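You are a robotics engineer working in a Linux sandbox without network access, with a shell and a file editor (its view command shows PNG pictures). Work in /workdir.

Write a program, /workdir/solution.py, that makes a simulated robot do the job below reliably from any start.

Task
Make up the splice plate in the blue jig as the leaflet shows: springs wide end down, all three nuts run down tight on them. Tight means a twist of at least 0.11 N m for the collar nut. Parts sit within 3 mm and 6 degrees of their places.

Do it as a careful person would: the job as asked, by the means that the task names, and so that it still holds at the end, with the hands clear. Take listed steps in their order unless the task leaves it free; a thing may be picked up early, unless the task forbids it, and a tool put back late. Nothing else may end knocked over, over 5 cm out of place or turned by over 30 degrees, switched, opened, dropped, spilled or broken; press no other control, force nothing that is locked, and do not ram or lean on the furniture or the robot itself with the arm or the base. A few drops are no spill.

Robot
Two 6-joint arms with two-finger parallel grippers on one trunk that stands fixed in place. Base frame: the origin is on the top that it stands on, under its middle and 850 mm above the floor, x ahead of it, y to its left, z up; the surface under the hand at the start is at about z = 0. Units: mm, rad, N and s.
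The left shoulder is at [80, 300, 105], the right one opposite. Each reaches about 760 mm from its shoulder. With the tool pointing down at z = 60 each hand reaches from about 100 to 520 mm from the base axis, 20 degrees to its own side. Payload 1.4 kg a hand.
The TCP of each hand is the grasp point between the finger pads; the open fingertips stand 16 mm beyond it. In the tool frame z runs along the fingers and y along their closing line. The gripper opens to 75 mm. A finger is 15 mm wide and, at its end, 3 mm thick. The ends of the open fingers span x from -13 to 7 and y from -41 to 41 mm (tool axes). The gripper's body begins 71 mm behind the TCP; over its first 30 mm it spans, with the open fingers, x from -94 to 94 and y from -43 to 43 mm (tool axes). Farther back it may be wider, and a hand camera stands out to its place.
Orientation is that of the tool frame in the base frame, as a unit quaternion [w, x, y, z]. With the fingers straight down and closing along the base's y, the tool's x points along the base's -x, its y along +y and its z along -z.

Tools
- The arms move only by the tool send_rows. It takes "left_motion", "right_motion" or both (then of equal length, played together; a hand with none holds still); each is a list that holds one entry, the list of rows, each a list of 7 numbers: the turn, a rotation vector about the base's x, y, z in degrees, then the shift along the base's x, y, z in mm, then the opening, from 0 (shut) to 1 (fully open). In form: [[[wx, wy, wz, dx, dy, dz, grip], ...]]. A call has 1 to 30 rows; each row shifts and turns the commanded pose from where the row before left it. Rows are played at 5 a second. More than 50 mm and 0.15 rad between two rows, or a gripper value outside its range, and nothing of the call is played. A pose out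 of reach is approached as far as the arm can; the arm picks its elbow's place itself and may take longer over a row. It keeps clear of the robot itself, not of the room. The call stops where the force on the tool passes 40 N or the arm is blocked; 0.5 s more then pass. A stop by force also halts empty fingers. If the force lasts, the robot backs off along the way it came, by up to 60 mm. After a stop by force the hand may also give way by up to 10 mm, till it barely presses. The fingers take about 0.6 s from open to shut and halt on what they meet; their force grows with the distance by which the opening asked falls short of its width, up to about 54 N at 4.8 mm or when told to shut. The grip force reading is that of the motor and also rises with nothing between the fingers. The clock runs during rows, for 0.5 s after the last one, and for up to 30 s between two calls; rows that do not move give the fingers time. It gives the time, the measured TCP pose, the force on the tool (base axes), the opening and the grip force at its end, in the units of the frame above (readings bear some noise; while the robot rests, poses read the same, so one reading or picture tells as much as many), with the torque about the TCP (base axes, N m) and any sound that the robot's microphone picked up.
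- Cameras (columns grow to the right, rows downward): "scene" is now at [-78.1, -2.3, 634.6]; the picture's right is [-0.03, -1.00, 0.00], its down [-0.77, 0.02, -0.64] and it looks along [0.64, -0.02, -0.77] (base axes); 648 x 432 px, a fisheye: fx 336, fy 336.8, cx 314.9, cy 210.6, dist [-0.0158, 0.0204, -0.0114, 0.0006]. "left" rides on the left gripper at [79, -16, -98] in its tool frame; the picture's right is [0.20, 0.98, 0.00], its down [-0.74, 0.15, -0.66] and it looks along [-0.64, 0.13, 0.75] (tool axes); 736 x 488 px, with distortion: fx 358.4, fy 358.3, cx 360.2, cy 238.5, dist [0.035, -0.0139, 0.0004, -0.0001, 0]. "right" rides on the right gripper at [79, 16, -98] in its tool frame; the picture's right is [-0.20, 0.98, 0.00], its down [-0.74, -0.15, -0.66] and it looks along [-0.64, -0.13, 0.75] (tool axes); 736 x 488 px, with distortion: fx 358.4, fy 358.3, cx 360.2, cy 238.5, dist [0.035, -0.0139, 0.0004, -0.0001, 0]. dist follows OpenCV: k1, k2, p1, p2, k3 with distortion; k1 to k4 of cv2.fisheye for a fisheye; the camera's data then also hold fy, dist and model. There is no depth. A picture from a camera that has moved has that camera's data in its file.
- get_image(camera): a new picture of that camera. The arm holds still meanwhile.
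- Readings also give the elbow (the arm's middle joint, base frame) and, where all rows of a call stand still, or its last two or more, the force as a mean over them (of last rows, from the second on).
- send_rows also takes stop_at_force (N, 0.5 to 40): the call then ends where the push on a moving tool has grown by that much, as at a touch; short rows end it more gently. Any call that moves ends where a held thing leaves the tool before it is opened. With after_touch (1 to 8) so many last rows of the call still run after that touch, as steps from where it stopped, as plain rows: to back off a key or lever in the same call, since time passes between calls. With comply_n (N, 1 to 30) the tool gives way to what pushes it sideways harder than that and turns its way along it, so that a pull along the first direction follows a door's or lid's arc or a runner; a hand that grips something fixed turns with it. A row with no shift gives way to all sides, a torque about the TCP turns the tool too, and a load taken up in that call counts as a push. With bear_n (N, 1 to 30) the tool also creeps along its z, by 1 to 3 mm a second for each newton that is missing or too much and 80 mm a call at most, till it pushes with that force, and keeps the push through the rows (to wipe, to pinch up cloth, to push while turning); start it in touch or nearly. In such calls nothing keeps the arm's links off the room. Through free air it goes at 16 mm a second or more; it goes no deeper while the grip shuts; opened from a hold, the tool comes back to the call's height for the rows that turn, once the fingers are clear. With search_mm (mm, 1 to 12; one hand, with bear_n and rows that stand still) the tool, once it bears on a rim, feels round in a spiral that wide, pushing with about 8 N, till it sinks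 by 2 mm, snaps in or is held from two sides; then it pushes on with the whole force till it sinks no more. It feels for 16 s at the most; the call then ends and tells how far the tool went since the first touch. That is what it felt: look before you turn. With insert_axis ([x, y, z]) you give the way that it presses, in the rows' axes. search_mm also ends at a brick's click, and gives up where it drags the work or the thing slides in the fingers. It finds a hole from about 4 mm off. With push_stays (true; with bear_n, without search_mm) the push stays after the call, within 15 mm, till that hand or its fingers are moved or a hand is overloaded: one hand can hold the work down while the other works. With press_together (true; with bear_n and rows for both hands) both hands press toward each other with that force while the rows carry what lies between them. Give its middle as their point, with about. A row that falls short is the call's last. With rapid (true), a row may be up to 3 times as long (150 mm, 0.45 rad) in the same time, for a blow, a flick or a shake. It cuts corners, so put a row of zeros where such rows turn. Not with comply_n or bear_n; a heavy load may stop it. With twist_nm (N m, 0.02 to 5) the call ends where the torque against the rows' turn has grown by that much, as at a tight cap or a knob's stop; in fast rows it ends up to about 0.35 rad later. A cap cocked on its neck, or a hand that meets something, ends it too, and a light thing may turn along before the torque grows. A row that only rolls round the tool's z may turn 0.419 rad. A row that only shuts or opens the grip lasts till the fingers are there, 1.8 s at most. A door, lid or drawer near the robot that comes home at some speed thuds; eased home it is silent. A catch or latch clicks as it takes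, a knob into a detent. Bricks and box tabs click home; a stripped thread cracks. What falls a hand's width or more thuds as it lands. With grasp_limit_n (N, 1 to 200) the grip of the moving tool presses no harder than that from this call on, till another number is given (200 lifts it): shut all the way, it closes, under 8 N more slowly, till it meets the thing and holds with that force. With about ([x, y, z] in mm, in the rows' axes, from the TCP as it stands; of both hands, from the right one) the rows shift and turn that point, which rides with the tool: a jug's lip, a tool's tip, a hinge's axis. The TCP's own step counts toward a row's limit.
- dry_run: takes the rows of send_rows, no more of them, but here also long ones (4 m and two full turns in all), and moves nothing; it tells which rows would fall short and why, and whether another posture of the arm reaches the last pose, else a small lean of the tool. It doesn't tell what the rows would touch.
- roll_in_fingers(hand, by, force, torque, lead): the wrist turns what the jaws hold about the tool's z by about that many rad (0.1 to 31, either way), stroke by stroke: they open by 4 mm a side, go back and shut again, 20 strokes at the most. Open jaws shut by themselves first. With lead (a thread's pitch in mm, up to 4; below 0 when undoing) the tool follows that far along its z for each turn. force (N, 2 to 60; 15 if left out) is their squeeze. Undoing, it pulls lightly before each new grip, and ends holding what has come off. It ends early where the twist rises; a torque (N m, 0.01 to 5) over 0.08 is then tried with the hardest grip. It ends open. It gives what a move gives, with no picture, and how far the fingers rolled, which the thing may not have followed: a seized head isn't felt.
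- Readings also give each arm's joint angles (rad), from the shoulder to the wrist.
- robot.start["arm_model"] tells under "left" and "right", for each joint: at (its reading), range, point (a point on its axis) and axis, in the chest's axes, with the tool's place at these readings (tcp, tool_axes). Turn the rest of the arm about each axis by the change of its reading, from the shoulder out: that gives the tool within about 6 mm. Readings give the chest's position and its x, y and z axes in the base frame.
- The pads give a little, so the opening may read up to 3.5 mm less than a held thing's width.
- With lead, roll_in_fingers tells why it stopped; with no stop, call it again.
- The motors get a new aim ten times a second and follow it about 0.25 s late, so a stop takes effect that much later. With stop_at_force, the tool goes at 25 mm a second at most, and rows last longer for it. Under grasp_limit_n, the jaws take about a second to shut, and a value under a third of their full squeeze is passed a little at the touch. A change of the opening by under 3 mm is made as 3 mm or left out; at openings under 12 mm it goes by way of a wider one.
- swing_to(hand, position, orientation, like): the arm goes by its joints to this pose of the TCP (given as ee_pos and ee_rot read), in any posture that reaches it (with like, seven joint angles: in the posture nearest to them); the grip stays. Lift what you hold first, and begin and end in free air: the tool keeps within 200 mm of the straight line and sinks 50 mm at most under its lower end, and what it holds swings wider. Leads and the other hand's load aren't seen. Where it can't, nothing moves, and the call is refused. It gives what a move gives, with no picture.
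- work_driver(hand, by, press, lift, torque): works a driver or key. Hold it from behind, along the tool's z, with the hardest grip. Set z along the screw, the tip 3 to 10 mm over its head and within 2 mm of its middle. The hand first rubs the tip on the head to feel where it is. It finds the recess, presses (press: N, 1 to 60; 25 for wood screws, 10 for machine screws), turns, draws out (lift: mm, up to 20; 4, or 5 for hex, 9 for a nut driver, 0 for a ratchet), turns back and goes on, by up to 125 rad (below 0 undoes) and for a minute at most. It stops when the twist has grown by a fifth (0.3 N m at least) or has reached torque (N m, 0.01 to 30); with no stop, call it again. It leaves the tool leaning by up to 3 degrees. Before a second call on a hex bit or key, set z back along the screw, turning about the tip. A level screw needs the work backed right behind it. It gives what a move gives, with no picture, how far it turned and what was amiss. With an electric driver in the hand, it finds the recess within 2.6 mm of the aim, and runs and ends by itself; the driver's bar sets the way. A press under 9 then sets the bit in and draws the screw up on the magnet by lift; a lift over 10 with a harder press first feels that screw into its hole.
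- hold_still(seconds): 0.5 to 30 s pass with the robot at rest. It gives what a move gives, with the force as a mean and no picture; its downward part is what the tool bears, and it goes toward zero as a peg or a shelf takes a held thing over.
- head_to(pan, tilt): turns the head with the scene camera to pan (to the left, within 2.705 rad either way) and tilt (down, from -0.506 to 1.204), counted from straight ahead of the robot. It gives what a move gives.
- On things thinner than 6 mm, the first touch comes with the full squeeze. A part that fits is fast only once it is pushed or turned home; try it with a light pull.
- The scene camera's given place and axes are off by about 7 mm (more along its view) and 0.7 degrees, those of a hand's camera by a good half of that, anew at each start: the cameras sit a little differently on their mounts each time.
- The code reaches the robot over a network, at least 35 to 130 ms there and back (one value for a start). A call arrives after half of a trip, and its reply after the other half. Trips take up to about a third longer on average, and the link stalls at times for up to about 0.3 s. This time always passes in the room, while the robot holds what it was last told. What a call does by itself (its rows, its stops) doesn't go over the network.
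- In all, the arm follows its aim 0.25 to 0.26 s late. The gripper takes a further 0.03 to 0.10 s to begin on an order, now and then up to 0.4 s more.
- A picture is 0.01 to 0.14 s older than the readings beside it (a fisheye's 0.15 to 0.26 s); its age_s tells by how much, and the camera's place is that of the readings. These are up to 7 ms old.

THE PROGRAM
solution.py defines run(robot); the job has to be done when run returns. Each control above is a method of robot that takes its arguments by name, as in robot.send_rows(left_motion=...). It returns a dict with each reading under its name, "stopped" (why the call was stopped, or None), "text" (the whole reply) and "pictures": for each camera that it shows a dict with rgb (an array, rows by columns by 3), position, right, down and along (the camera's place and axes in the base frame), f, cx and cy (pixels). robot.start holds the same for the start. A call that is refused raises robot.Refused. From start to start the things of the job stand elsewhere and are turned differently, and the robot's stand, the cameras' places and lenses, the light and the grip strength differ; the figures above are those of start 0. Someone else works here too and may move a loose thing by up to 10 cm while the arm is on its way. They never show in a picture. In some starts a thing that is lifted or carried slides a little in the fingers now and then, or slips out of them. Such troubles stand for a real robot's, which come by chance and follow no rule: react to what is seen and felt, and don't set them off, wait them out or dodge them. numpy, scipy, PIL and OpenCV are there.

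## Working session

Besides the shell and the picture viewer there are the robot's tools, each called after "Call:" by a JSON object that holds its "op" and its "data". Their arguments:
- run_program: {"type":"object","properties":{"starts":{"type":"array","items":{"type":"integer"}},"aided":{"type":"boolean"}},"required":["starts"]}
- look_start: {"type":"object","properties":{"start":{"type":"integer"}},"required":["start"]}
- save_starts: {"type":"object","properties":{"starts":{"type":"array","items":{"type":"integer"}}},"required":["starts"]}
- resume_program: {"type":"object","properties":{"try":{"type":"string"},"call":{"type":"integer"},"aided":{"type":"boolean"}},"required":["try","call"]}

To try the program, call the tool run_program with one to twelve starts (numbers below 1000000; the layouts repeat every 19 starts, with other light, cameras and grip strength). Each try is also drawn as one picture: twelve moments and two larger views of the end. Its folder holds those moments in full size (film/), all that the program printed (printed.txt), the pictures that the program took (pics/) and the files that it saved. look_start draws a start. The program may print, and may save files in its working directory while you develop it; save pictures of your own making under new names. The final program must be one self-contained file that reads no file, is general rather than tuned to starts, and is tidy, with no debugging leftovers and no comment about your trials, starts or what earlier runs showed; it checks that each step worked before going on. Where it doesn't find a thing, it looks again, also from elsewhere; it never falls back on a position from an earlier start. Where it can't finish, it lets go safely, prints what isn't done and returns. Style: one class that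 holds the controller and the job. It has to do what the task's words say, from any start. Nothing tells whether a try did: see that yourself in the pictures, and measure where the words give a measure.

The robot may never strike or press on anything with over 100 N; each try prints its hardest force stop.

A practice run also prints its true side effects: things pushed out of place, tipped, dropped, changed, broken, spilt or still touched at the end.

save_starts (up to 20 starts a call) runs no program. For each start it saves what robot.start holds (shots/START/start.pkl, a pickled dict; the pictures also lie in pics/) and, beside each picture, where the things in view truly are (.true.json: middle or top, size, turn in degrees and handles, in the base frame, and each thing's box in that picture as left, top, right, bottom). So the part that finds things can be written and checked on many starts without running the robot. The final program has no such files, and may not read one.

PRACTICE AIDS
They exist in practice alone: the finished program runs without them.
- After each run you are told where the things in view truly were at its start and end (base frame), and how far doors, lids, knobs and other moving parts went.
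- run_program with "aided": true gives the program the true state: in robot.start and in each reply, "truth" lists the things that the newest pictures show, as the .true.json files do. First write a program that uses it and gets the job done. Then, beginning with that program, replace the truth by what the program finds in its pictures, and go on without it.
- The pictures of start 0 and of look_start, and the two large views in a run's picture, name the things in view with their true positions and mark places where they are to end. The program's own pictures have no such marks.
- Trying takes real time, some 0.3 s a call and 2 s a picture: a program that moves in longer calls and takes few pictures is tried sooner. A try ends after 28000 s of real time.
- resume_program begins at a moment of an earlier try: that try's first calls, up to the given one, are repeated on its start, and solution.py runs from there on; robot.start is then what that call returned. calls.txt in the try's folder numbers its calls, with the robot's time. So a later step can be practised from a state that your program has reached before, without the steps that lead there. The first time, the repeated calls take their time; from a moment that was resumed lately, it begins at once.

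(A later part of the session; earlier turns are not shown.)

```bash
cd /workdir; cat src/85_job.py src/70_measure.py src/65_moves.py
```

```text
    # ----------------------------------------------------------------------------------- the job

    def fitted_at(self, kind, place):
        return next((thing for thing in self.fitted if thing.kind is kind and thing.place == place), None)

    def undone(self):
        """The leaflet's steps that remain, in their order."""
        return [step for step in STEPS if not self.fitted_at(*step)]

    def leeway(self, kind, place):
        """How much more than its slack a part may lie aside: a little more each time it has been set right."""
        return 0.3 * self.touch_ups[kind.name, place]

    def next_part(self, kind, place):
        """The loose part to go on with: one that is at the place already, else the most promising."""
        def candidates():
            return [thing for thing in self.loose if thing.kind is kind]

        def away(thing):
            return np.linalg.norm(thing.pose[:2, 3] - (0, place)) > 25

        lost_at = self.lost_at.pop(kind.name, None)
        if lost_at is not None:
            if np.linalg.norm(lost_at[:2] - (0, place)) < 60:
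                seen = self.inspect_place(kind, place)
                if seen.match > FAIR:
                    self.loose.append(seen)
            self.unseen = dict.fromkeys(SWINGS, LOOKOUTS[np.linalg.norm(LOOKOUTS - lost_at, axis=1).argsort()])
            self.search([kind], FAIR, near=lost_at)
        if not any(promising(thing) for thing in candidates()):
            self.search([kind], FAINT)
        if not candidates():
            raise RuntimeError(f'no {kind.name} was found')
        return min(candidates(), key=lambda thing: (away(thing), thing.failures, thing.match < FAIR, -thing.pose[1, 3]))

    def bring(self, thing, place):
        """Sets a loose thing in at its place and returns it; or only lays it down better, and returns None."""
        thing.failures += 1
        kind, move = thing.kind, self.approach(thing, place)
        arm, entered = move.grip.arm, has_entered(thing, place)
        self.take(thing, move.grip)
        if not move.direct:
            arm.held.failures = min(0, arm.held.failures - 2)
            self.lift(arm)
            self.lay_down(arm, move.goals_for)
            return None
        if not entered:
            self.lift(arm)
            self.enter(arm, place)
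        if kind is NUT:
            return self.run_down(arm, place)
        (self.lower_ring if kind in RINGS else self.lower)(arm, place)
        return self.check_set(arm, self.let_go(arm), place)

    def attempt(self, kind, place):
        """Moves one part of a kind toward its place; tells whether it now sits there."""
        thing = self.next_part(kind, place)
        if not sits(thing, place, self.leeway(kind, place)):
            self.touch_ups[kind.name, place] += has_entered(thing, place)
            thing = (self.centre if kind in RINGS and is_down(thing, place) else self.bring)(thing, place)
            if not thing or (kind is not NUT and not sits(thing, place, self.leeway(kind, place))):
                return False
        thing.place = place
        self.loose = [other for other in self.loose if not clash(thing, other)]
        self.fitted.append(thing)
        return True

    def still_sits(self, kind, place):
        """Looks whether a fitted part has been pushed aside since; if so, it counts as loose again."""
        if (kind.name, place) not in self.reviewed:
            seen = self.inspect_place(kind, place)
            if seen.match > FAIR and not sits(seen, place, self.leeway(kind, place) + 0.4):
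                self.fitted, self.reviewed = without(self.fitted, self.fitted_at(kind, place)), set()
                self.loose.append(seen)
                return False
            self.reviewed.add((kind.name, place))
        return True

    def recover(self, place):
        """After trouble, sets down what a hand still holds and draws the hands up."""
        self.reviewed, self.turning = set(), None
        for arm in self.arms:
            if arm.held:
                kind = arm.held.kind
                self.glide(arm, self.lifted(arm, self.tool(arm)), 8)
                spots = [] if kind is PLATE else self.relay_spots(SimpleNamespace(kind=kind, pose=arm.held.home), place)
                self.lay_down(arm, partial(self.lay_goals, kind, tilts=kind.rights_from, spots=spots))
            elif not arm.parked and self.tool(arm)[2, 3] < TRAVEL_HEIGHT + 10:
                self.withdraw(arm, 12 if arm.grip == 0 else 0)

    def fit(self, kind, place):
        """Gets one part to its place in spite of troubles, unless a part below it has to be set right first."""
        below = [(PLATE, 0.0), (WASHER, place)] if kind is SPRING else [(SPRING, place)] if kind is NUT else []
        trouble, self.tried, self.unseen = None, [], dict.fromkeys(SWINGS, LOOKOUTS)
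        for _ in range(20):
            try:
                if trouble:
                    self.recover(place)
                trouble = None
                if not all(self.still_sits(*step) for step in below) or self.attempt(kind, place):
                    return
            except self.troubles as error:
                trouble = error
        raise RuntimeError(trouble or f'the {kind.name} does not come to sit at its place')

    def stand_clear(self):
        """Leaves both hands empty and away from the work."""
        with suppress(*self.troubles):
            self.recover(0.0)
        for arm in self.arms:
            with suppress(*self.troubles):
                if arm.held:
                    self.advance(arm, shifted(self.tool(arm), -EZ * self.tool(arm)[2, 3]))
                    self.let_go(arm)
                self.park(arm)

    def work(self):
        """Does the whole job, and says how it ended."""
        try:
            self.find_jig()
            for arm in self.arms:
                self.calibrate(arm)
            if not self.working():
                raise RuntimeError('neither hand camera finds the jig')
            self.search(PARTS, FAIR, swings=[0])
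            for _ in range(3 * len(STEPS)):
                if self.undone():
                    self.fit(*self.undone()[0])
        except self.troubles as error:
            print(f'Stopped, as {error}.')
        self.stand_clear()
        undone = Counter(kind.name for kind, _ in self.undone())
        if undone:
            print('Not fitted:', ', '.join(f'{count} x {name}' for name, count in undone.items()))
        else:
            print('The splice plate is made up and its three nuts are tight.')


def run(robot):
    SpliceJob(robot).work()

    # --------------------------------------------------------------------------------- measuring

    @staticmethod
    def refit(view, thing, screen=None):
        """A loose thing fitted anew, near to where and how it was last seen."""
        kind, level = thing.kind, abs(thing.pose[2, 2]) > 0.99
        poses = [pose_of(thing.pose[:3, 3], rotation) for family in kind.attitudes for rotation in family
                 if level and rotation[2, 2] * thing.pose[2, 2] > 0.98]
        poses = poses or [nudged(thing.pose, np.r_[0, 0, 0, 0, 0, yaw]) for yaw in (-4, 0, 4)]
        tilt = 0.7 if level else 4
        return best_fit(view, kind, poses, shift_grid(13, 1), (3, 3, 2, tilt, tilt, 15), screen)

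    def locate(self, view, thing, doubt=False):
        """Measures a loose thing in a close picture that does not hide it; in doubt, also how it may lie otherwise."""
        kind, screen = thing.kind, self.screen(view.arm, view.tool)
        if shown_share(view, thing, screen) < 0.5 and not any(has_entered(thing, place) for place in POCKETS):
            return
        rest = view if kind is PLATE or on_jig(thing) else self.quiet(view, thing)
        best = self.refit(rest, thing, screen)
        enough = FAIR if on_jig(thing) else SURE if not doubt else 0.75 if lean_of(thing.pose) < 8 else np.inf
        if best.match < enough:
            other = (find_plate(view) if kind is PLATE else
                     recognise(self.quiet(view, thing), middle(kind, thing.pose), [kind], self.ground, 16))
            best = other if other.match > max(FAINT, best.match - 0.04 * doubt) else best
        if best.match < FAINT and (best.match < TRACE or thing.match < FAIR or is_bare_board(view, best)):
            self.forget(thing)
            self.scan(view)
            raise RuntimeError(f'the {kind.name} is no longer where it was seen')
        same = np.linalg.norm(middle(kind, best.pose) - middle(kind, thing.pose)) < 8
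        thing.pose, thing.match = best.pose, max(best.match, same * thing.match)
        # A thing that was misjudged from afar may be known twice.
        for other in without(self.loose, thing):
            if other.kind is kind and gap(other.pose, thing.pose) < 70 and shown_share(view, other, screen) > 0.8:
                if self.refit(hushed(view, fixture_edges(), [thing]), other, screen).match < TRACE:
                    self.loose = without(self.loose, other)

    def forget(self, thing):
        """Drops a thing from those that are known; if it was surely there, it is sought round that place."""
        self.loose = without(self.loose, thing)
        self.vacated.append(middle(thing.kind, thing.pose))
        if thing.match > FAIR:
            self.lost_at[thing.kind.name] = self.vacated[-1]

    def check_load(self, view):
        """Measures how the held part lies in the fingers, in which it may have slid or swung."""
        arm, tool = view.arm, view.tool
        kind, pose = arm.held.kind, tool @ arm.held.pose
        bare = SimpleNamespace(**{**vars(view), 'clear': np.ones_like(view.clear)})
        others = self.screen(arm, tool, arm.held)

        def screen(points):
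            return np.minimum(finger_solid(apply(inverse(tool), points), view.opening) - 0.8, others(points))

        across, pad = tool[:3, 1], backed(tool, 3 - FINGER_TIP)
        down = unit(-EZ + across[2] * across)
        axes = np.array([np.cross(across, down), across, down]).T
        sigmas = (2, 0.5, 1.5, 0.7, 2.5, 4 if kind in (BOLT, SPRING) else 0.7)
        depths, yaws = (range(-6, 31, 3), (-20, 0, 20)) if kind is BOLT else (range(-6, 10, 3), [0])
        best = refined(bare, kind, pose, sigmas, screen, axes)
        for slides, pitches, margin in ((depths if kind is BOLT else [0], [0], 0.04), (depths, [0], 0.1),
                                        (depths, [-4, 4] if kind is PLATE else [-30, -14, 14, 30], 0.14)):
            if margin < 0.1 or best.match < 0.38:
                starts = [nudged(pad, np.r_[slide * down, pitch * across]) @ inverse(pad) @ pose
                          @ pose_of(rotation=turn(EZ, yaw)) for slide, pitch, yaw in product(slides, pitches, yaws)]
                other = best_fit(bare, kind, starts, shift_grid(5, 0.7, [axes[:, 0]]), sigmas, screen, axes)
                best = other if other.match > max(best.match + margin, FAINT) else best
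        arm.held.match = best.match
        if best.match > TRACE:
            arm.held.pose = inverse(tool) @ best.pose

    def check_bolt(self, view, place):
        """Measures where the tip of the bolt at a place is, by what shows of it above the other parts."""
        bolt, *above = [thing for thing in self.fitted if thing.place == place or thing.kind is PLATE]
        top = max(thing.kind.seat + thing.kind.height for thing in above)
        others = self.screen(view.arm, view.tool, bolt)
        upright = pose_of((*bolt.pose[:2, 3], BOLT.seat), turn(EZ, 90))
        fit = refined(view, BOLT, upright, (1.2, 1.2, 0.3, 0.3, 0.3, 2),
                      lambda points: np.minimum(others(points), points[..., 2] - top - 1))
        if fit.match > 0.3:
            bolt.pose = fit.pose
        return apply(bolt.pose, EZ * BOLT.height)[:2]

    def check_seat(self, view, kind, place):
        """The part of this kind as a picture shows it at a place: on its seat, or stuck on its way there."""
        screen = self.screen(view.arm, view.tool, self.fitted_at(kind, place))
        rotations = kind.attitudes[0] if kind in (SPRING, NUT) else [turn(EZ, 90)]
        heights = np.arange(kind.seat, NUT_DOWN - 1, -2.5) if kind is NUT else [kind.seat]
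        poses = [pose_of((0, place, height), rotation) for height, rotation in product(heights, rotations)]
        sigmas = (2, 2, 1.5 if kind is NUT else 0.3, 0.7, 0.7, 15 if len(rotations) > 1 else 2)
        seated = best_fit(view, kind, poses, shift_grid(2 if kind in (BOLT, NUT) else 5, 0.7), sigmas, screen)
        if kind is not BOLT:
            return seated
        poses = [nudged(pose_of((0, place, height), turn(EZ, 90)), np.r_[0, 0, 0, turn_step])
                 for height, turn_step in product((FRAME_TOP - 4, FRAME_TOP), shift_grid(20, 10))]
        stuck = best_fit(view, kind, poses, shift_grid(4, 1), (2, 2, 1, 4, 4, 6), screen)
        return stuck if stuck.match > seated.match + 0.06 else seated

    def inspect_place(self, kind, place, *views):
        """The part of this kind at a place, by these pictures and by as many more from other sides as it takes."""
        sights = [self.check_seat(view, kind, place) for view in views]
        for swing, end in zip(SWINGS[::-1], (105, -105, 0)):
            if sum(sight.match > FAIR for sight in sights) < kind.sights:
                view = self.inspect_point(np.array([0, place + end * (kind is PLATE), kind.seat + 10]), 190, swing)
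                if view:
                    sights.append(self.check_seat(view, kind, place))
        return merged(sights)

    # ---------------------------------------------------------------------------- choosing a move

    def awkwardness(self, arm, pose, opening, thing, give=0.0):
        """The cost of having the hand at a pose by a thing; infinite where it lacks more room than give."""
        cost = self.strain(arm, pose)
        if cost == np.inf:
            return cost
        spare, ground = self.room([pose], opening, but=thing)
        lack = max(0.0, -spare, -ground - 3)
        return cost + 1.5 * max(0.0, 7 - spare) + max(0.0, -ground) + 10 * lack if lack <= give else np.inf

    def grips(self, thing, most_lean=180, give=0.0):
        """The grips that the arms can take on a loose thing, the easiest first."""
        kind, up, tilt, found = thing.kind, thing.pose[2, :3], lean_of(thing.pose), []
        level_line = bearing(up) if 8 < tilt < 172 else 0.0
        for way in kind.holds:
            down, depth = -EZ, way.depth
            if tilt > 60:
                down, depth = -up, min(depth, apply(thing.pose, EZ * way.level)[2] - lowest(kind, thing.pose) - 0.6)
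            for yaw, lean in product(np.arange(0, 360, way.step) + level_line * (way.step < 20),
                                     [lean for lean in way.leans if abs(lean) <= most_lean]):
                rotation = pointing(yaw, lean)
                (_, across, along), (x, _, z) = up @ rotation, down @ rotation
                if along > -0.55 or abs(across) > 0.33 or z < 0.3:
                    continue
                rise = max(0.0, way.bite * z + max(FINGER_NEAR * x, FINGER_FAR[-1] * x) - depth)
                pose = pose_of(EZ * way.level - rise * down - rotation[:, 2] * (FINGER_TIP - way.bite), rotation)
                tool = thing.pose @ pose
                # Fingers that close across the plate would find no floor beside a washer that lies on it.
                if kind is WASHER and on_jig(thing) and abs(tool[1, 1]) < 0.9:
                    continue
                cost = way.cost + np.degrees(np.arccos(min(-along, 1))) / 5 + 25 * abs(across)
                cost += 6 * sum(np.linalg.norm(step_between(tool, other)) < 20 for other in self.tried)
                if tilt < 60:
                    # The camera sees a bolt's head best when the fingers close along it.
                    cost += abs(lean) / 12 + 5 * rotation[1, 1] ** 2 if kind is BOLT else abs(lean) / 4
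                found += [SimpleNamespace(arm=arm, pose=pose, hold=way, lean=lean, give=give, taking=None,
                                          opening=way.width + spare, cost=cost + self.detour(arm, tool) + extra)
                          for arm, (spare, extra) in product(self.working(), ((19, 0), (11, 4)))]
        return sorted(found, key=lambda grip: grip.cost)

    def detour(self, arm, pose):
        """The cost of turning a hand that is already near to this pose; the most for one that is not."""
        step = step_between(arm.last_view, pose)
        return 6.0 if np.linalg.norm(step[:3]) > 90 else min(6.0, np.linalg.norm(step[3:]) / 4)

    def best_move(self, thing, grips, goals_for):
        """Of the grips the one that is best both to take and to reach one of its goals with; or None."""
        best, onward = (np.inf, None), {}
        for grip in grips:
            if grip.cost >= best[0]:
                break
            if grip.taking is None:
                pose = thing.pose @ grip.pose
                grip.taking = self.strain(grip.arm, backed(pose, 25)) / 2
                if grip.taking < np.inf:
                    grip.taking += self.awkwardness(grip.arm, pose, grip.opening, thing, grip.give)
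            key = (grip.arm.side, id(grip.hold), grip.lean, round(bearing(grip.pose[:3, 1])) % thing.kind.repeat)
            if grip.cost + grip.taking < best[0]:
                if key not in onward:
                    onward[key], _ = self.best_goal(grip.arm, thing, inverse(grip.pose), goals_for(grip),
                                                    grip.hold.width + 11)
                best = min(best, (grip.cost + grip.taking + onward[key], grip), key=lambda found: found[0])
        return best[1] and SimpleNamespace(grip=best[1], goals_for=goals_for, direct=False)

    def best_goal(self, arm, thing, held, goals, opening):
        """Of the poses for a part that is held so, the cost of the best and that pose."""
        best = (np.inf, None)
        for cost, goal in goals:
            pose = goal @ inverse(held)
            if cost < best[0] and pose[2, 2] < -0.5:
                roll = self.joints_at(arm, pose)[5]
                cost += self.strain(arm, shifted(pose, EZ * 12)) / 2 + abs(roll + (1.6 if thing.kind is NUT else 0))
                if cost < best[0]:
                    cost += self.awkwardness(arm, pose, opening, thing)
                best = min(best, (cost, goal), key=lambda found: found[0])
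        return best

    @staticmethod
    def seats(kind, place):
        """The like poses of a part as it enters its place, each with its cost."""
        height = max(kind.seat, kind.mouth - 20) + 3
        return [(0.0, pose_of((0, place, height), turn(EZ, yaw + 90))) for yaw in range(0, 360, kind.repeat)]

    def direct_move(self, thing, place):
        """The best move that takes an upright thing straight to a place, or None."""
        kind = thing.kind
        arms = [self.nearest_arm(EY * place)] if kind is NUT else self.arms
        grips = [grip for grip in self.grips(thing, kind.most_lean)
                 if grip.hold.width == kind.holds[0].width and any(grip.arm is arm for arm in arms)]
        return self.best_move(thing, grips, lambda _: self.seats(kind, place))

    def relay_spots(self, thing, place):
        """Free points on the board from which a part can be taken straight to a place, each with its cost."""
        arm, now = self.nearest_arm(EY * place), thing.pose
        base, parts, spots = self.base_of(arm), np.vstack([self.parts_about(thing), *self.vacated[-3:]]), []
        for spot in RELAY_SPOTS:
            distance = np.linalg.norm(spot - now[:3, 3])
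            spare = min(self.fixed_room(spot + shift_grid(20, 10) + [0, 0, 9]),
                        np.linalg.norm(parts[:, :2] - spot[:2], axis=1).min() - 30)
            if spare > 6 and np.linalg.norm(spot - base) > 170 and (distance > 25 or lean_of(now) > 8):
                strain = self.strain(arm, pose_of(spot + [0, 0, 22], pointing(bearing(spot - base))))
                thing.pose = pose_of(spot)
                if strain < np.inf and self.direct_move(thing, place):
                    spots.append((strain + max(0.0, 25 - spare) / 2 + distance / 60, spot))
                thing.pose = now
        return sorted(spots, key=lambda spot: spot[0])

    def working(self):
        return [arm for arm in self.arms if arm.calibrated]

    def nearest_arm(self, point):
        return min(self.working(), key=lambda arm: np.linalg.norm(point - self.base_of(arm)))

    def base_of(self, arm):
        return apply(self.footing(self.state), [*arm.base, 0])

    def lay_goals(self, kind, grip, tilts, spots, headings=HEADINGS):
        """Poses on the spots for a gripped part, tilted about the fingers' closing line toward the headings."""
        goals, reaches = [], [np.linalg.norm(spot - self.base_of(grip.arm)) for _, spot in spots]
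        near = [(cost + max(0.0, reach - 360) / 10, spot) for (cost, spot), reach in zip(spots, reaches) if reach < 470]
        for (cost, spot), tilt in product(sorted(near, key=lambda spot: spot[0])[:4], tilts):
            rotation = turn(EY, tilt) @ turn(EZ, 90 - bearing(grip.pose[:3, 1]))
            drop = lowest(kind, pose_of((0, 0, 0), rotation))
            for heading in headings:
                pose = pose_of((0, 0, -drop), turn(EZ, heading + 180 * (tilt < 0)) @ rotation)
                goals.append((cost + abs(tilt) / 4, shifted(pose, spot - middle(kind, pose) * [1, 1, 0])))
        return sorted(goals, key=lambda goal: goal[0])

    def stand_up(self, thing, grips, spots):
        """The best move that leaves a thing upright on one of the spots, or None."""
        kind = thing.kind
        return self.best_move(thing, grips, partial(self.lay_goals, kind, tilts=kind.rights_from, spots=spots))

    def turn_over(self, thing, grips, spots):
        """A move that leaves a thing on its side, where and how it can then be stood up; or None."""
        kind, now, tilts = thing.kind, thing.pose, (thing.kind.side, -thing.kind.side)
        for spot, heading in product(spots[:12:2], range(0, 360, 45)):
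            goals_for = partial(self.lay_goals, kind, tilts=tilts, spots=[spot], headings=[heading])
            move = self.best_move(thing, grips, goals_for)
            if move:
                thing.pose = goals_for(move.grip)[0][1]
                onward = self.stand_up(thing, self.grips(thing), spots)
                thing.pose = now
                if onward and onward.grip.taking < 12:
                    return move
        return None

    def plan(self, thing, place):
        """The next move for a loose thing: into the jig if it can, else to where it lies better; or None."""
        kind = thing.kind
        move = (lean_of(thing.pose) < 8 or kind in (PLATE, WASHER)) and self.direct_move(thing, place)
        if move:
            move.direct = True
        if move or kind is PLATE:
            return move
        spots = self.relay_spots(thing, place)
        # Where there is no grip with room to spare, the fingers may feel their way until they touch.
        for give in (0.0, 2.0, 4.5, 7.0):
            grips = self.grips(thing, give=give)
            move = self.stand_up(thing, grips, spots) or (kind.side and self.turn_over(thing, grips, spots))
            if move:
                return move
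        return None
```

```bash
cd /workdir; cat src/50_job.py src/55_motion.py; cat dev/devjob.py
```

```text
# ------------------------------------------------------------------------------------------ job

class SpliceJob:
    """Drives both arms through the leaflet's steps, checking each with the hand cameras."""

    def __init__(self, robot):
        self.robot = robot
        self.troubles = (RuntimeError, ValueError, cv2.error, robot.Refused)
        self.reading = robot.start
        self.stand = np.eye(4)
        self.state = np.zeros(3 + 2 * len(ERROR_SIGMAS))
        self.covariance = np.diag(np.r_[12.0, 12.0, 2.0, ERROR_SIGMAS, ERROR_SIGMAS] ** 2)
        self.arms = []
        for index, side in enumerate(('left', 'right')):
            first = 3 + index * len(ERROR_SIGMAS)
            arm = SimpleNamespace(side=side, base=np.array(robot.start['arm_model'][side]['point'][0][:2]),
                                  errors=slice(first, first + len(ERROR_SIGMAS)), trim=np.eye(4), grip=1.0,
                                  calibrated=False, held=None, parked=False, last_view=pose_of(EZ * 999))
            arm.mount = inverse(self.read_pose(arm)) @ camera_pose(robot.start['pictures'][side])
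            self.arms.append(arm)
        self.loose, self.fitted, self.vacated, self.lost_at, self.turning = [], [], [], {}, None
        self.unseen, self.tried, self.touch_ups, self.reviewed = dict.fromkeys(SWINGS, LOOKOUTS), [], Counter(), set()

    # ------------------------------------------------------------------ readings and calibration

    def read_pose(self, arm):
        w, x, y, z = self.reading[f'{arm.side}_ee_rot']
        return pose_of(self.reading[f'{arm.side}_ee_pos'], Rotation.from_quat([x, y, z, w]).as_matrix())

    def opening(self, arm):
        return self.reading[f'{arm.side}_width']

    def footing(self, state):
        """The robot's base frame within the jig's frame."""
        return pose_of((*state[:2], 0), spin(2, np.radians(state[2]))) @ self.stand

    def modelled(self, arm, joints, state):
        errors = state[arm.errors]
        true = tool_pose(arm.base, joints + joint_errors(joints, errors))
        return self.footing(state) @ true @ pose_of(errors[10:])

    def tool(self, arm):
        """Where the tool truly is."""
        return arm.trim @ self.modelled(arm, joints_for(arm.base, self.read_pose(arm)), self.state)

    def joints_at(self, arm, pose):
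        """The joint readings at which the tool truly has this pose."""
        errors = self.state[arm.errors]
        true = joints_for(arm.base, inverse(arm.trim @ self.footing(self.state)) @ pose @ pose_of(-errors[10:]))
        return true - joint_errors(true - joint_errors(true, errors), errors)

    def look(self, arm):
        """Takes a picture with the hand's camera and corrects the arm's model by what is fixed in it."""
        picture = self.robot.get_image(camera=arm.side)['pictures'][arm.side]
        arm.trim = np.eye(4)
        view = make_view(picture, arm.mount)
        self.mask_gripper(view, self.opening(arm))
        view.arm = arm
        self.register(view)
        arm.last_view = view.tool
        return view

    @staticmethod
    def mask_gripper(view, opening):
        """Marks what the gripper hides in a view whose pose is still that in the tool frame."""
        rail = [(x, y, z) for x in (10, -95) for y in (-opening / 2 - 26, opening / 2 + 26) for z in (-57, -68)]
        solids = [finger_corners(opening, side)[:, i:i + 2].reshape(-1, 3)
                  for side in (-1, 1) for i in range(len(FINGER_Z) - 1)]
        for corners in solids + [rail]:
            cv2.fillConvexPoly(view.clear, cv2.convexHull(project(view, corners).round().astype(np.int32)), 0)
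        view.clear = cv2.erode(view.clear, np.ones((9, 9), np.uint8))

    def calibrate_mount(self, arm, pictures):
        """Finds how the camera sits on the hand from pictures of the open fingers; tells whether it did."""
        edges = finger_edges(self.opening(arm))
        views = [make_view(picture, arm.mount) for picture in pictures]
        grain = cv2.GaussianBlur(np.mean([view.grain for view in views], 0), (0, 0), 1.2)
        right, down, along = arm.mount[:3, :3].T
        found = [(match, shift + depth * along) for depth in np.arange(-32, 32.1, 2) for match, shift in best_shifts(
            views[0], placed(pose_of(depth * along), edges), shift_grid(15, 0.5, (right, down)), grain)]
        fingers = pose_of(max(found, key=lambda best: best[0])[1])
        fingers = fit_pose(views, lambda view, pose: placed(pose, edges), fingers, fingers,
                           spread(5, 5, 5, 0.3, 0.3, 0.3), (4, 3, 2, 2, 2))
        if min(max(support(view, half)[0] for view in views) for half in np.split(placed(fingers, edges), 2)) < 0.55:
            return False
        arm.mount = inverse(fingers) @ arm.mount
        return True

    def register(self, view):
        """Sets the view's pose by the jig and the board in it: one Kalman update of the arm's model."""
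        arm = view.arm
        joints = joints_for(arm.base, self.read_pose(arm))
        expected = self.modelled(arm, joints, self.state)
        slopes = np.zeros((6, len(self.state)))
        for index in [0, 1, 2, *range(arm.errors.start, arm.errors.stop)]:
            changed = self.modelled(arm, joints, self.state + 0.01 * np.eye(len(self.state))[index])
            slopes[:, index] = step_between(expected, changed) / 0.01
        doubt = slopes @ self.covariance @ slopes.T + np.diag(np.square([1.0, 1.0, 1.0, 0.3, 0.3, 0.3]))
        stiffness = np.linalg.inv(doubt)
        view.pose = expected @ arm.mount
        eye, solid = view.pose[:3, 3], self.screen(arm, expected)
        board = unhidden(board_edges(), eye, solid, 300)
        border, fine = unhidden(blue_edges(eye), eye, solid, 60), unhidden(jig_edges(eye), eye, solid, 60)
        marks = np.vstack([fine, board, *self.bolt_marks(view, expected)])
        blue, green = blueness(view), greenness(view)
        widest = np.clip(4 * np.sqrt(np.trace(doubt[:3, :3])), 20, 60)
        tool = expected
        for reach in [*np.geomspace(widest, 5, 2 + int(widest / 10)), 4, 4, 3, 2, 2]:
            sets = [(border, blue), (board, green)] if reach > 4 else [(marks, None)]
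            found = [find_edges(view, edges, reach, shade) for edges, shade in sets]
            found = [(points, distance, -gradient) for points, distance, gradient in found]
            step, information = solve_step(found, tool[:3, 3], stiffness, step_between(expected, tool), reach / 2.5)
            tool = nudged(tool, step)
            view.pose = tool @ arm.mount
        view.anchored = support(view, fine)[0] > 0.4
        if arm.calibrated or view.anchored:
            gain = self.covariance @ slopes.T
            self.state = self.state + gain @ stiffness @ step_between(expected, tool)
            self.covariance -= gain @ information @ np.linalg.inv(np.eye(6) + doubt @ information) @ gain.T
            arm.trim = tool @ inverse(self.modelled(arm, joints, self.state))
        view.tool = self.tool(arm)
        view.pose = view.tool @ arm.mount
        view.opening = self.opening(arm)

    def bolt_marks(self, view, tool):
        """The edges of the fitted bolts above the washers: marks near the work when the plate hides the jig."""
        for bolt in self.fitted:
            if bolt.kind is BOLT and bolt.place != self.turning:
                pose = pose_of((0, bolt.place, BOLT.seat), turn(EZ, 90))
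                edges = part_edges(view, BOLT, pose, self.screen(view.arm, tool, bolt))
                yield edges[edges[:, 2] > SPRING.seat + 4]

    def screen(self, arm, tool, but=None):
        """The solid of all that is known to hide things from a hand's camera."""
        things = [(thing.kind, thing.pose) for thing in self.fitted if thing is not but]
        if arm.held and arm.held is not but:
            things.append((arm.held.kind, tool @ arm.held.pose))

        def solid(points):
            return np.min([jig_solid(points), leaflet_solid(points) - 4]
                          + [kind.solid(apply(inverse(pose), points)) - 1 for kind, pose in things], 0)
        return solid

    # ------------------------------------------------------------------------------------ motion

    def play(self, arm, steps, **options):
        """Plays steps of the tool in the base frame; tells whether they all ran before a twist ended them."""
        rows = [[*map(float, step[3:]), *map(float, step[:3]), float(arm.grip)] for step in steps]
        for first in range(0, len(rows), 30):
            self.reading = self.robot.send_rows(**{f'{arm.side}_motion': [rows[first:first + 30]]}, **options)
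            stopped = self.reading['stopped']
            if arm.held and (self.opening(arm) < arm.held.width - 6 or 'left the tool' in (stopped or '')):
                name, arm.held = arm.held.kind.name, None
                self.lost_at[name] = self.tool(arm)[:3, 3]
                raise RuntimeError(f'the {name} slipped out of the fingers')
            if stopped and 'twist_nm' in options and ('twist' in stopped or 'torque' in stopped):
                return False
            if stopped:
                raise RuntimeError(f'the {arm.side} arm was stopped: {stopped}')
        return True

    def step_to(self, arm, pose):
        return step_between(self.read_pose(arm), tool_pose(arm.base, self.joints_at(arm, pose)))

    def glide(self, arm, pose, pace=20.0, rest=0):
        """Moves the tool straight to a pose, by pace mm a row."""
        step = self.step_to(arm, pose)
        count = int(max(np.linalg.norm(step[:3]) / pace, np.linalg.norm(step[3:]) / min(pace / 2, 8))) + 1
        self.play(arm, [step / count] * count + [STILL] * rest)

    def settle(self, arm, pose, within=0.7, tries=5):
        """Works off what friction and sag leave between the tool and a pose."""
        for _ in range(tries):
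            step = self.step_to(arm, pose)
            miss = max(np.linalg.norm(step[:3] * [1, 1, 0.6]), 1.5 * np.linalg.norm(step[3:]))
            if miss < within:
                break
            if miss > 8:
                self.glide(arm, pose, 8, rest=1)
            else:
                self.play(arm, [step * max(0.55, 1 - 1 / miss), STILL])

    def sweep(self, arm, *poses):
        """Moves through poses with all joints turning evenly."""
        joints, path = joints_for(arm.base, self.read_pose(arm)), []
        for pose in poses:
            goal = self.joints_at(arm, pose)
            path += [tool_pose(arm.base, joints + share * (goal - joints)) for share in np.linspace(0, 1, 61)]
            joints = goal
        steps, last = [], path[0]
        for pose in path:
            step = step_between(last, pose)
            if np.linalg.norm(step[:3]) > 25 or np.linalg.norm(step[3:]) > 4.5 or pose is path[-1]:
                steps.append(step)
                last = pose
        self.play(arm, steps + [STILL])

    def set_opening(self, arm, width, **options):
        arm.grip = np.clip(width / FULL_OPENING, 0, 1)
        self.play(arm, [STILL] * 3, **options)

    def push(self, arm, way):
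        """The force with which the tool presses along a way."""
        return -way @ self.footing(self.state)[:3, :3] @ self.reading[f'{arm.side}_wrist_force']

    def advance(self, arm, goal, way=-EZ, gate=None, free=0.0, press=False):
        """Feels the tool along a way to a pose, and tells how many mm short of it it was stopped.

        The line is held until the gate, that many mm before the goal; from there the parts guide it.
        The strides are longer while more than free mm are left. The push is let off unless it is to press.
        """
        lag, waits, least, heading = 0.0, 0, np.inf, np.r_[way @ self.footing(self.state)[:3, :3], 0, 0, 0]
        left = (goal[:3, 3] - self.tool(arm)[:3, 3]) @ way
        while left > 0.6:
            aside = 0.55 * self.step_to(arm, shifted(goal, -left * way))
            ahead = max(min(STRIDE, 0.85 * left), min(8.0, 0.7 * (left - free)) if free else 0)
            if gate is not None and left - ahead < gate:
                if left > gate - 0.7 and np.linalg.norm(aside[:3]) > 0.35 and waits < 4:
                    ahead, waits = max(0.0, left - gate - 0.5), waits + 1
                elif left < gate - 3:
                    aside *= 0.3
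            self.play(arm, [aside + ahead * heading])
            now = (goal[:3, 3] - self.tool(arm)[:3, 3]) @ way
            lag, left, least = max(0.0, lag + ahead - (left - now)), now, min(least + 0.5, self.push(arm, way))
            if lag > MOST_LAG or (self.push(arm, way) > least + TOUCH and lag > 1):
                if not press:
                    self.play(arm, [-0.8 * lag * heading])
                break
        return left

    def roll(self, arm, start, degrees, pace, sink=0.0, **options):
        """Turns the tool from a pose about the upright through its TCP; tells whether it got all the way."""
        path = [tool_pose(arm.base, self.joints_at(arm, nudged(start, share * np.r_[0, 0, -sink, 0, 0, degrees])))
                for share in np.linspace(0, 1, 2 + int(abs(degrees) / pace))]
        return self.play(arm, [step_between(*pair) for pair in zip(path, path[1:])] + [STILL], **options)


# ======================================================================= development harness only
import pickle, time, traceback, os, sys
np.set_printoptions(linewidth=200, suppress=True, precision=2)
KINDS = {'bare bolt': BOLT, 'splice plate': PLATE, 'dished washer': WASHER, 'cone spring': SPRING, 'collar nut': NUT}
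TNAME = {k.name: n for n, k in KINDS.items()}
JIGS={0:(280,100),1:(280,100),2:(280,0),3:(280,100),4:(230,50),5:(280,500),6:(230,150),7:(280,50),8:(230,100),9:(280,150),10:(280,100),11:(280,150),12:(230,100),13:(230,0),14:(230,200),15:(230,50),16:(280,150),17:(280,100),18:(280,200)}
START = int(os.getcwd().split('start')[-1].split('_')[0]); J = np.array([*JIGS[START % 19], 0.])
class Cap(Exception): pass
CAP = 2600
class Logged:
    def __init__(s, robot):
        s._r = robot; s.start = robot.start; s.Refused = robot.Refused; s.log = []; s.views = []
        s.tr = robot.start.get('truth'); s.n = 0
    def __getattr__(s, name):
        f = getattr(s._r, name)
        def call(**k):
            try: o = f(**k)
            except s.Refused as e:
                say('   REFUSED', s.n, name, str(e)[:300])
                if name != 'send_rows': raise
                o = f(**k, rapid=True)
            s.n += 1
            if o.get('time_s', 0) > CAP: raise Cap()
            e = {a: b for a, b in o.items() if a != 'pictures'}
            if o.get('truth'): s.tr = o['truth']
            s.log.append((name, s.n, k, e, 0))
            if 'reach' in o['text'] or 'at its end' in o['text']: say('   SHORT', s.n, [l for l in o['text'].split('\n') if 'reach' in l or 'its end' in l][0][:150])
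            if 'ound' in o['text'].replace('round', '').replace('found', ''): say('   SOUND', s.n, [l for l in o['text'].split('\n') if 'ound' in l][0][:150])
            if o.get('stopped'): say('   STOP', s.n, name, o['stopped'])
            return o
        return call
    def save(s): pickle.dump(s.log, open('log.pkl', 'wb')); pickle.dump(s.views, open('views.pkl', 'wb'))
LOGF = open('dev.txt', 'w')
def say(*a): print(*a, file=LOGF, flush=True)
def brief(job, arm, tag=''):
    r = job.reading; t = job.tool(arm)
    say(f"{job.robot.n:4d} t={r['time_s']:.0f} {tag:14s}", arm.side[0], t[:3, 3].round(1), (-t[:2, 2] * 57.3).round(1), 'yaw %.0f' % bearing(-t[:3, 0]), 'F', r[arm.side + '_wrist_force'], 'w', r[arm.side + '_width'], r[arm.side + '_gripper_force'])
class Pk(pickle.Pickler):
    def persistent_id(s, o): return o.name if any(o is k for k in KINDS.values()) else None
class Un(pickle.Unpickler):
    def persistent_load(s, n): return KINDS[TNAME[n]]
def checkpoint(job, tag):
    job.reading = job.robot.hold_still(seconds=0.5)
    Pk(open(f'ck_{tag}.pkl', 'wb')).dump({k: v for k, v in job.__dict__.items() if k not in ('robot', 'troubles')}); say('CHECKPOINT', tag, job.robot.n); job.robot.save()
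def restore(R, path):
    job = Dev.__new__(Dev); job.__dict__.update(Un(open(path, 'rb')).load()); job.robot = R; job.troubles = (RuntimeError, ValueError, cv2.error, R.Refused); job.reading = R.start; return job
def note(job): say('    ', [l for l in job.reading['text'].split('\n') if not l.startswith(('left_', 'right_', 'time_s', 'chest', 'head', 'truth'))])
def vs(job, kind, pose):
    c = middle(kind, pose); T = [t for t in job.robot.tr or [] if t['name'] == TNAME[kind.name]]
    o = f"{kind.name} {c.round(1)} lean {lean_of(pose):.1f} yaw {bearing(pose[:3, 0]):.0f}"
    if T:
        t = min(T, key=lambda t: np.linalg.norm(t['centre'] - J - c)); o += f" | true {t['centre'] - J} tilt {t['tilt']} yaw {t['yaw']}"
    return o
def truths(job, near=None):
    return [(t['name'].split()[1], (t['centre'] - J).astype(int).tolist(), t['tilt'], int(t['yaw'])) for t in job.robot.tr or [] if t['name'] in KINDS and (near is None or np.abs(t['centre'] - J - [0, near, 0])[:2].max() < 30)]
class Dev(SpliceJob):
    def stamp(self): return f"{self.robot.n:4d} t{self.reading['time_s']:.0f}"
    def look(self, arm):
        t1 = self.tool(arm); v = super().look(arm); R = self.robot
        R.views.append(dict(n=R.n, side=arm.side, pose=v.pose, tool=v.tool, opening=v.opening, anchored=v.anchored, truth=R.tr, mount=arm.mount,
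                            held=arm.held and (arm.held.kind.name, arm.held.pose), fitted=[(t.kind.name, t.pose) for t in self.fitted],
                            loose=[(t.kind.name, t.pose) for t in self.loose], tag=sys._getframe(1).f_code.co_name, jump=step_between(t1, v.tool)))
        v.n = R.n; v.jump = step_between(t1, v.tool)
        return v
    def calibrate(self, arm): super().calibrate(arm); say(self.stamp(), 'calibrated', arm.side, arm.calibrated)
    def note(self, thing):
        super().note(thing)
        if any(t is thing for t in self.loose): say(self.stamp(), ' note %.2f' % thing.match, vs(self, thing.kind, thing.pose))
    def search(self, *a, **k):
        say(self.stamp(), 'search', self.lost_at, [k.name for k in self.missing(a[1])]); super().search(*a, **k); say(self.stamp(), 'searched; missing', [k.name for k in self.missing(a[1])])
    def locate(self, view, thing, *a, **k):
        super().locate(view, thing, *a, **k); say(self.stamp(), ' locate %.2f' % thing.match, vs(self, thing.kind, thing.pose))
    def forget(self, thing): say(self.stamp(), ' FORGET %.2f' % thing.match, vs(self, thing.kind, thing.pose)); super().forget(thing)
    def check_load(self, view, *a, **k):
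        h = view.arm.held; b = h.pose; super().check_load(view, *a, **k)
        say(self.stamp(), ' load %.2f' % h.match, 'd', step_between(b, h.pose).round(0), vs(self, h.kind, view.tool @ h.pose), 'jump', view.jump[:3].round(1))
    def check_bolt(self, view, place):
        b = [t for t in self.fitted if t.place == place][0]; p = b.pose; o = super().check_bolt(view, place); say(self.stamp(), ' bolt', p is not b.pose, vs(self, BOLT, b.pose)); return o
    def wriggle(self, arm, **k):
        z = self.underside(arm); super().wriggle(arm, **k); say(self.stamp(), ' WRIGGLE %.1f -> %.1f' % (z, self.underside(arm)))
    def check_seat(self, view, kind, place):
        o = super().check_seat(view, kind, place); say(self.stamp(), ' seat %.2f' % o.match, o.kind and vs(self, kind, o.pose)); return o
    def check_nut(self, view, nut, place):
        b = nut.pose; super().check_nut(view, nut, place); say(self.stamp(), ' nut dz %.1f dyaw %.0f' % (nut.pose[2, 3] - b[2, 3], wrapped(bearing(nut.pose[:3, 0]) - bearing(b[:3, 0]), 60)), vs(self, NUT, nut.pose))
    def roll(self, arm, start, degrees, *a, **k):
        o = super().roll(arm, start, degrees, *a, **k); r = self.reading
        if degrees < 0: say(self.stamp(), ' roll %.0f' % degrees, o, 'tool', self.tool(arm)[:3, 3].round(1), 'w', r[arm.side + '_width'], 'F', r[arm.side + '_wrist_force'], 'Tz', r[arm.side + '_wrist_torque'][2])
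        return o
    def advance(self, arm, goal, *a, **k):
        n = self.robot.n; o = super().advance(arm, goal, *a, **k); say(self.stamp(), f' adv {self.robot.n - n} short {o:.1f} miss', step_between(goal, self.tool(arm))[:3].round(1), 'F', self.reading[arm.side + '_wrist_force']); return o
    def plan(self, thing, place):
        m = super().plan(thing, place); g = m and m.grip
        say(self.stamp(), ' plan', thing.kind.name, place, g and (g.arm.side, 'lean', g.lean, 'lvl', g.hold.level, 'bite', g.hold.bite, 'open', g.opening, 'give', g.give, 'direct' if m.direct else 'relay')); return m
    def take(self, thing, grip):
        try: super().take(thing, grip)
        finally: say(self.stamp(), ' width', self.opening(grip.arm))
    def let_go(self, arm):
        o = super().let_go(arm); say(self.stamp(), ' let go', vs(self, o.kind, o.pose)); return o
    def attempt(self, kind, place):
        say(self.stamp(), 'ATTEMPT', kind.name, place, 'cpu %.0f' % time.process_time())
        try: return super().attempt(kind, place)
        except Exception as e: say(self.stamp(), 'TROUBLE', repr(e), [f.name for f in traceback.extract_tb(e.__traceback__)][1:]); raise
    def centre(self, ring, place):
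        say(self.stamp(), ' PINCH', vs(self, ring.kind, ring.pose)); return super().centre(ring, place)
    def inspect_place(self, kind, place, *views):
        o = super().inspect_place(kind, place, *views); say(self.stamp(), ' merged %.2f' % o.match, o.kind and vs(self, kind, o.pose)); return o
    def still_sits(self, kind, place):
        try: o = super().still_sits(kind, place)
        except Exception as e: say(self.stamp(), 'TROUBLE in review', repr(e)); raise
        if not o: say(self.stamp(), 'UNFIT', kind.name, place)
        return o
    def recover(self, place):
        try: return super().recover(place)
        except Exception as e: say(self.stamp(), 'TROUBLE in recover', repr(e)); raise
    def fit(self, kind, place):
        checkpoint(self, f'{kind.name}{place:.0f}'); super().fit(kind, place); say(self.stamp(), 'FITTED', kind.name, place, truths(self, place))
def run(robot):
    R = Logged(robot); job = restore(R, RESUME) if RESUME else Dev(R)
    try: main(R, job)
    except Exception as e: say(traceback.format_exc()); print('EXC', repr(e))
    say('END', job.stamp(), 'cpu %.0f' % time.process_time(), truths(job)); R.save()
RESUME = None
```

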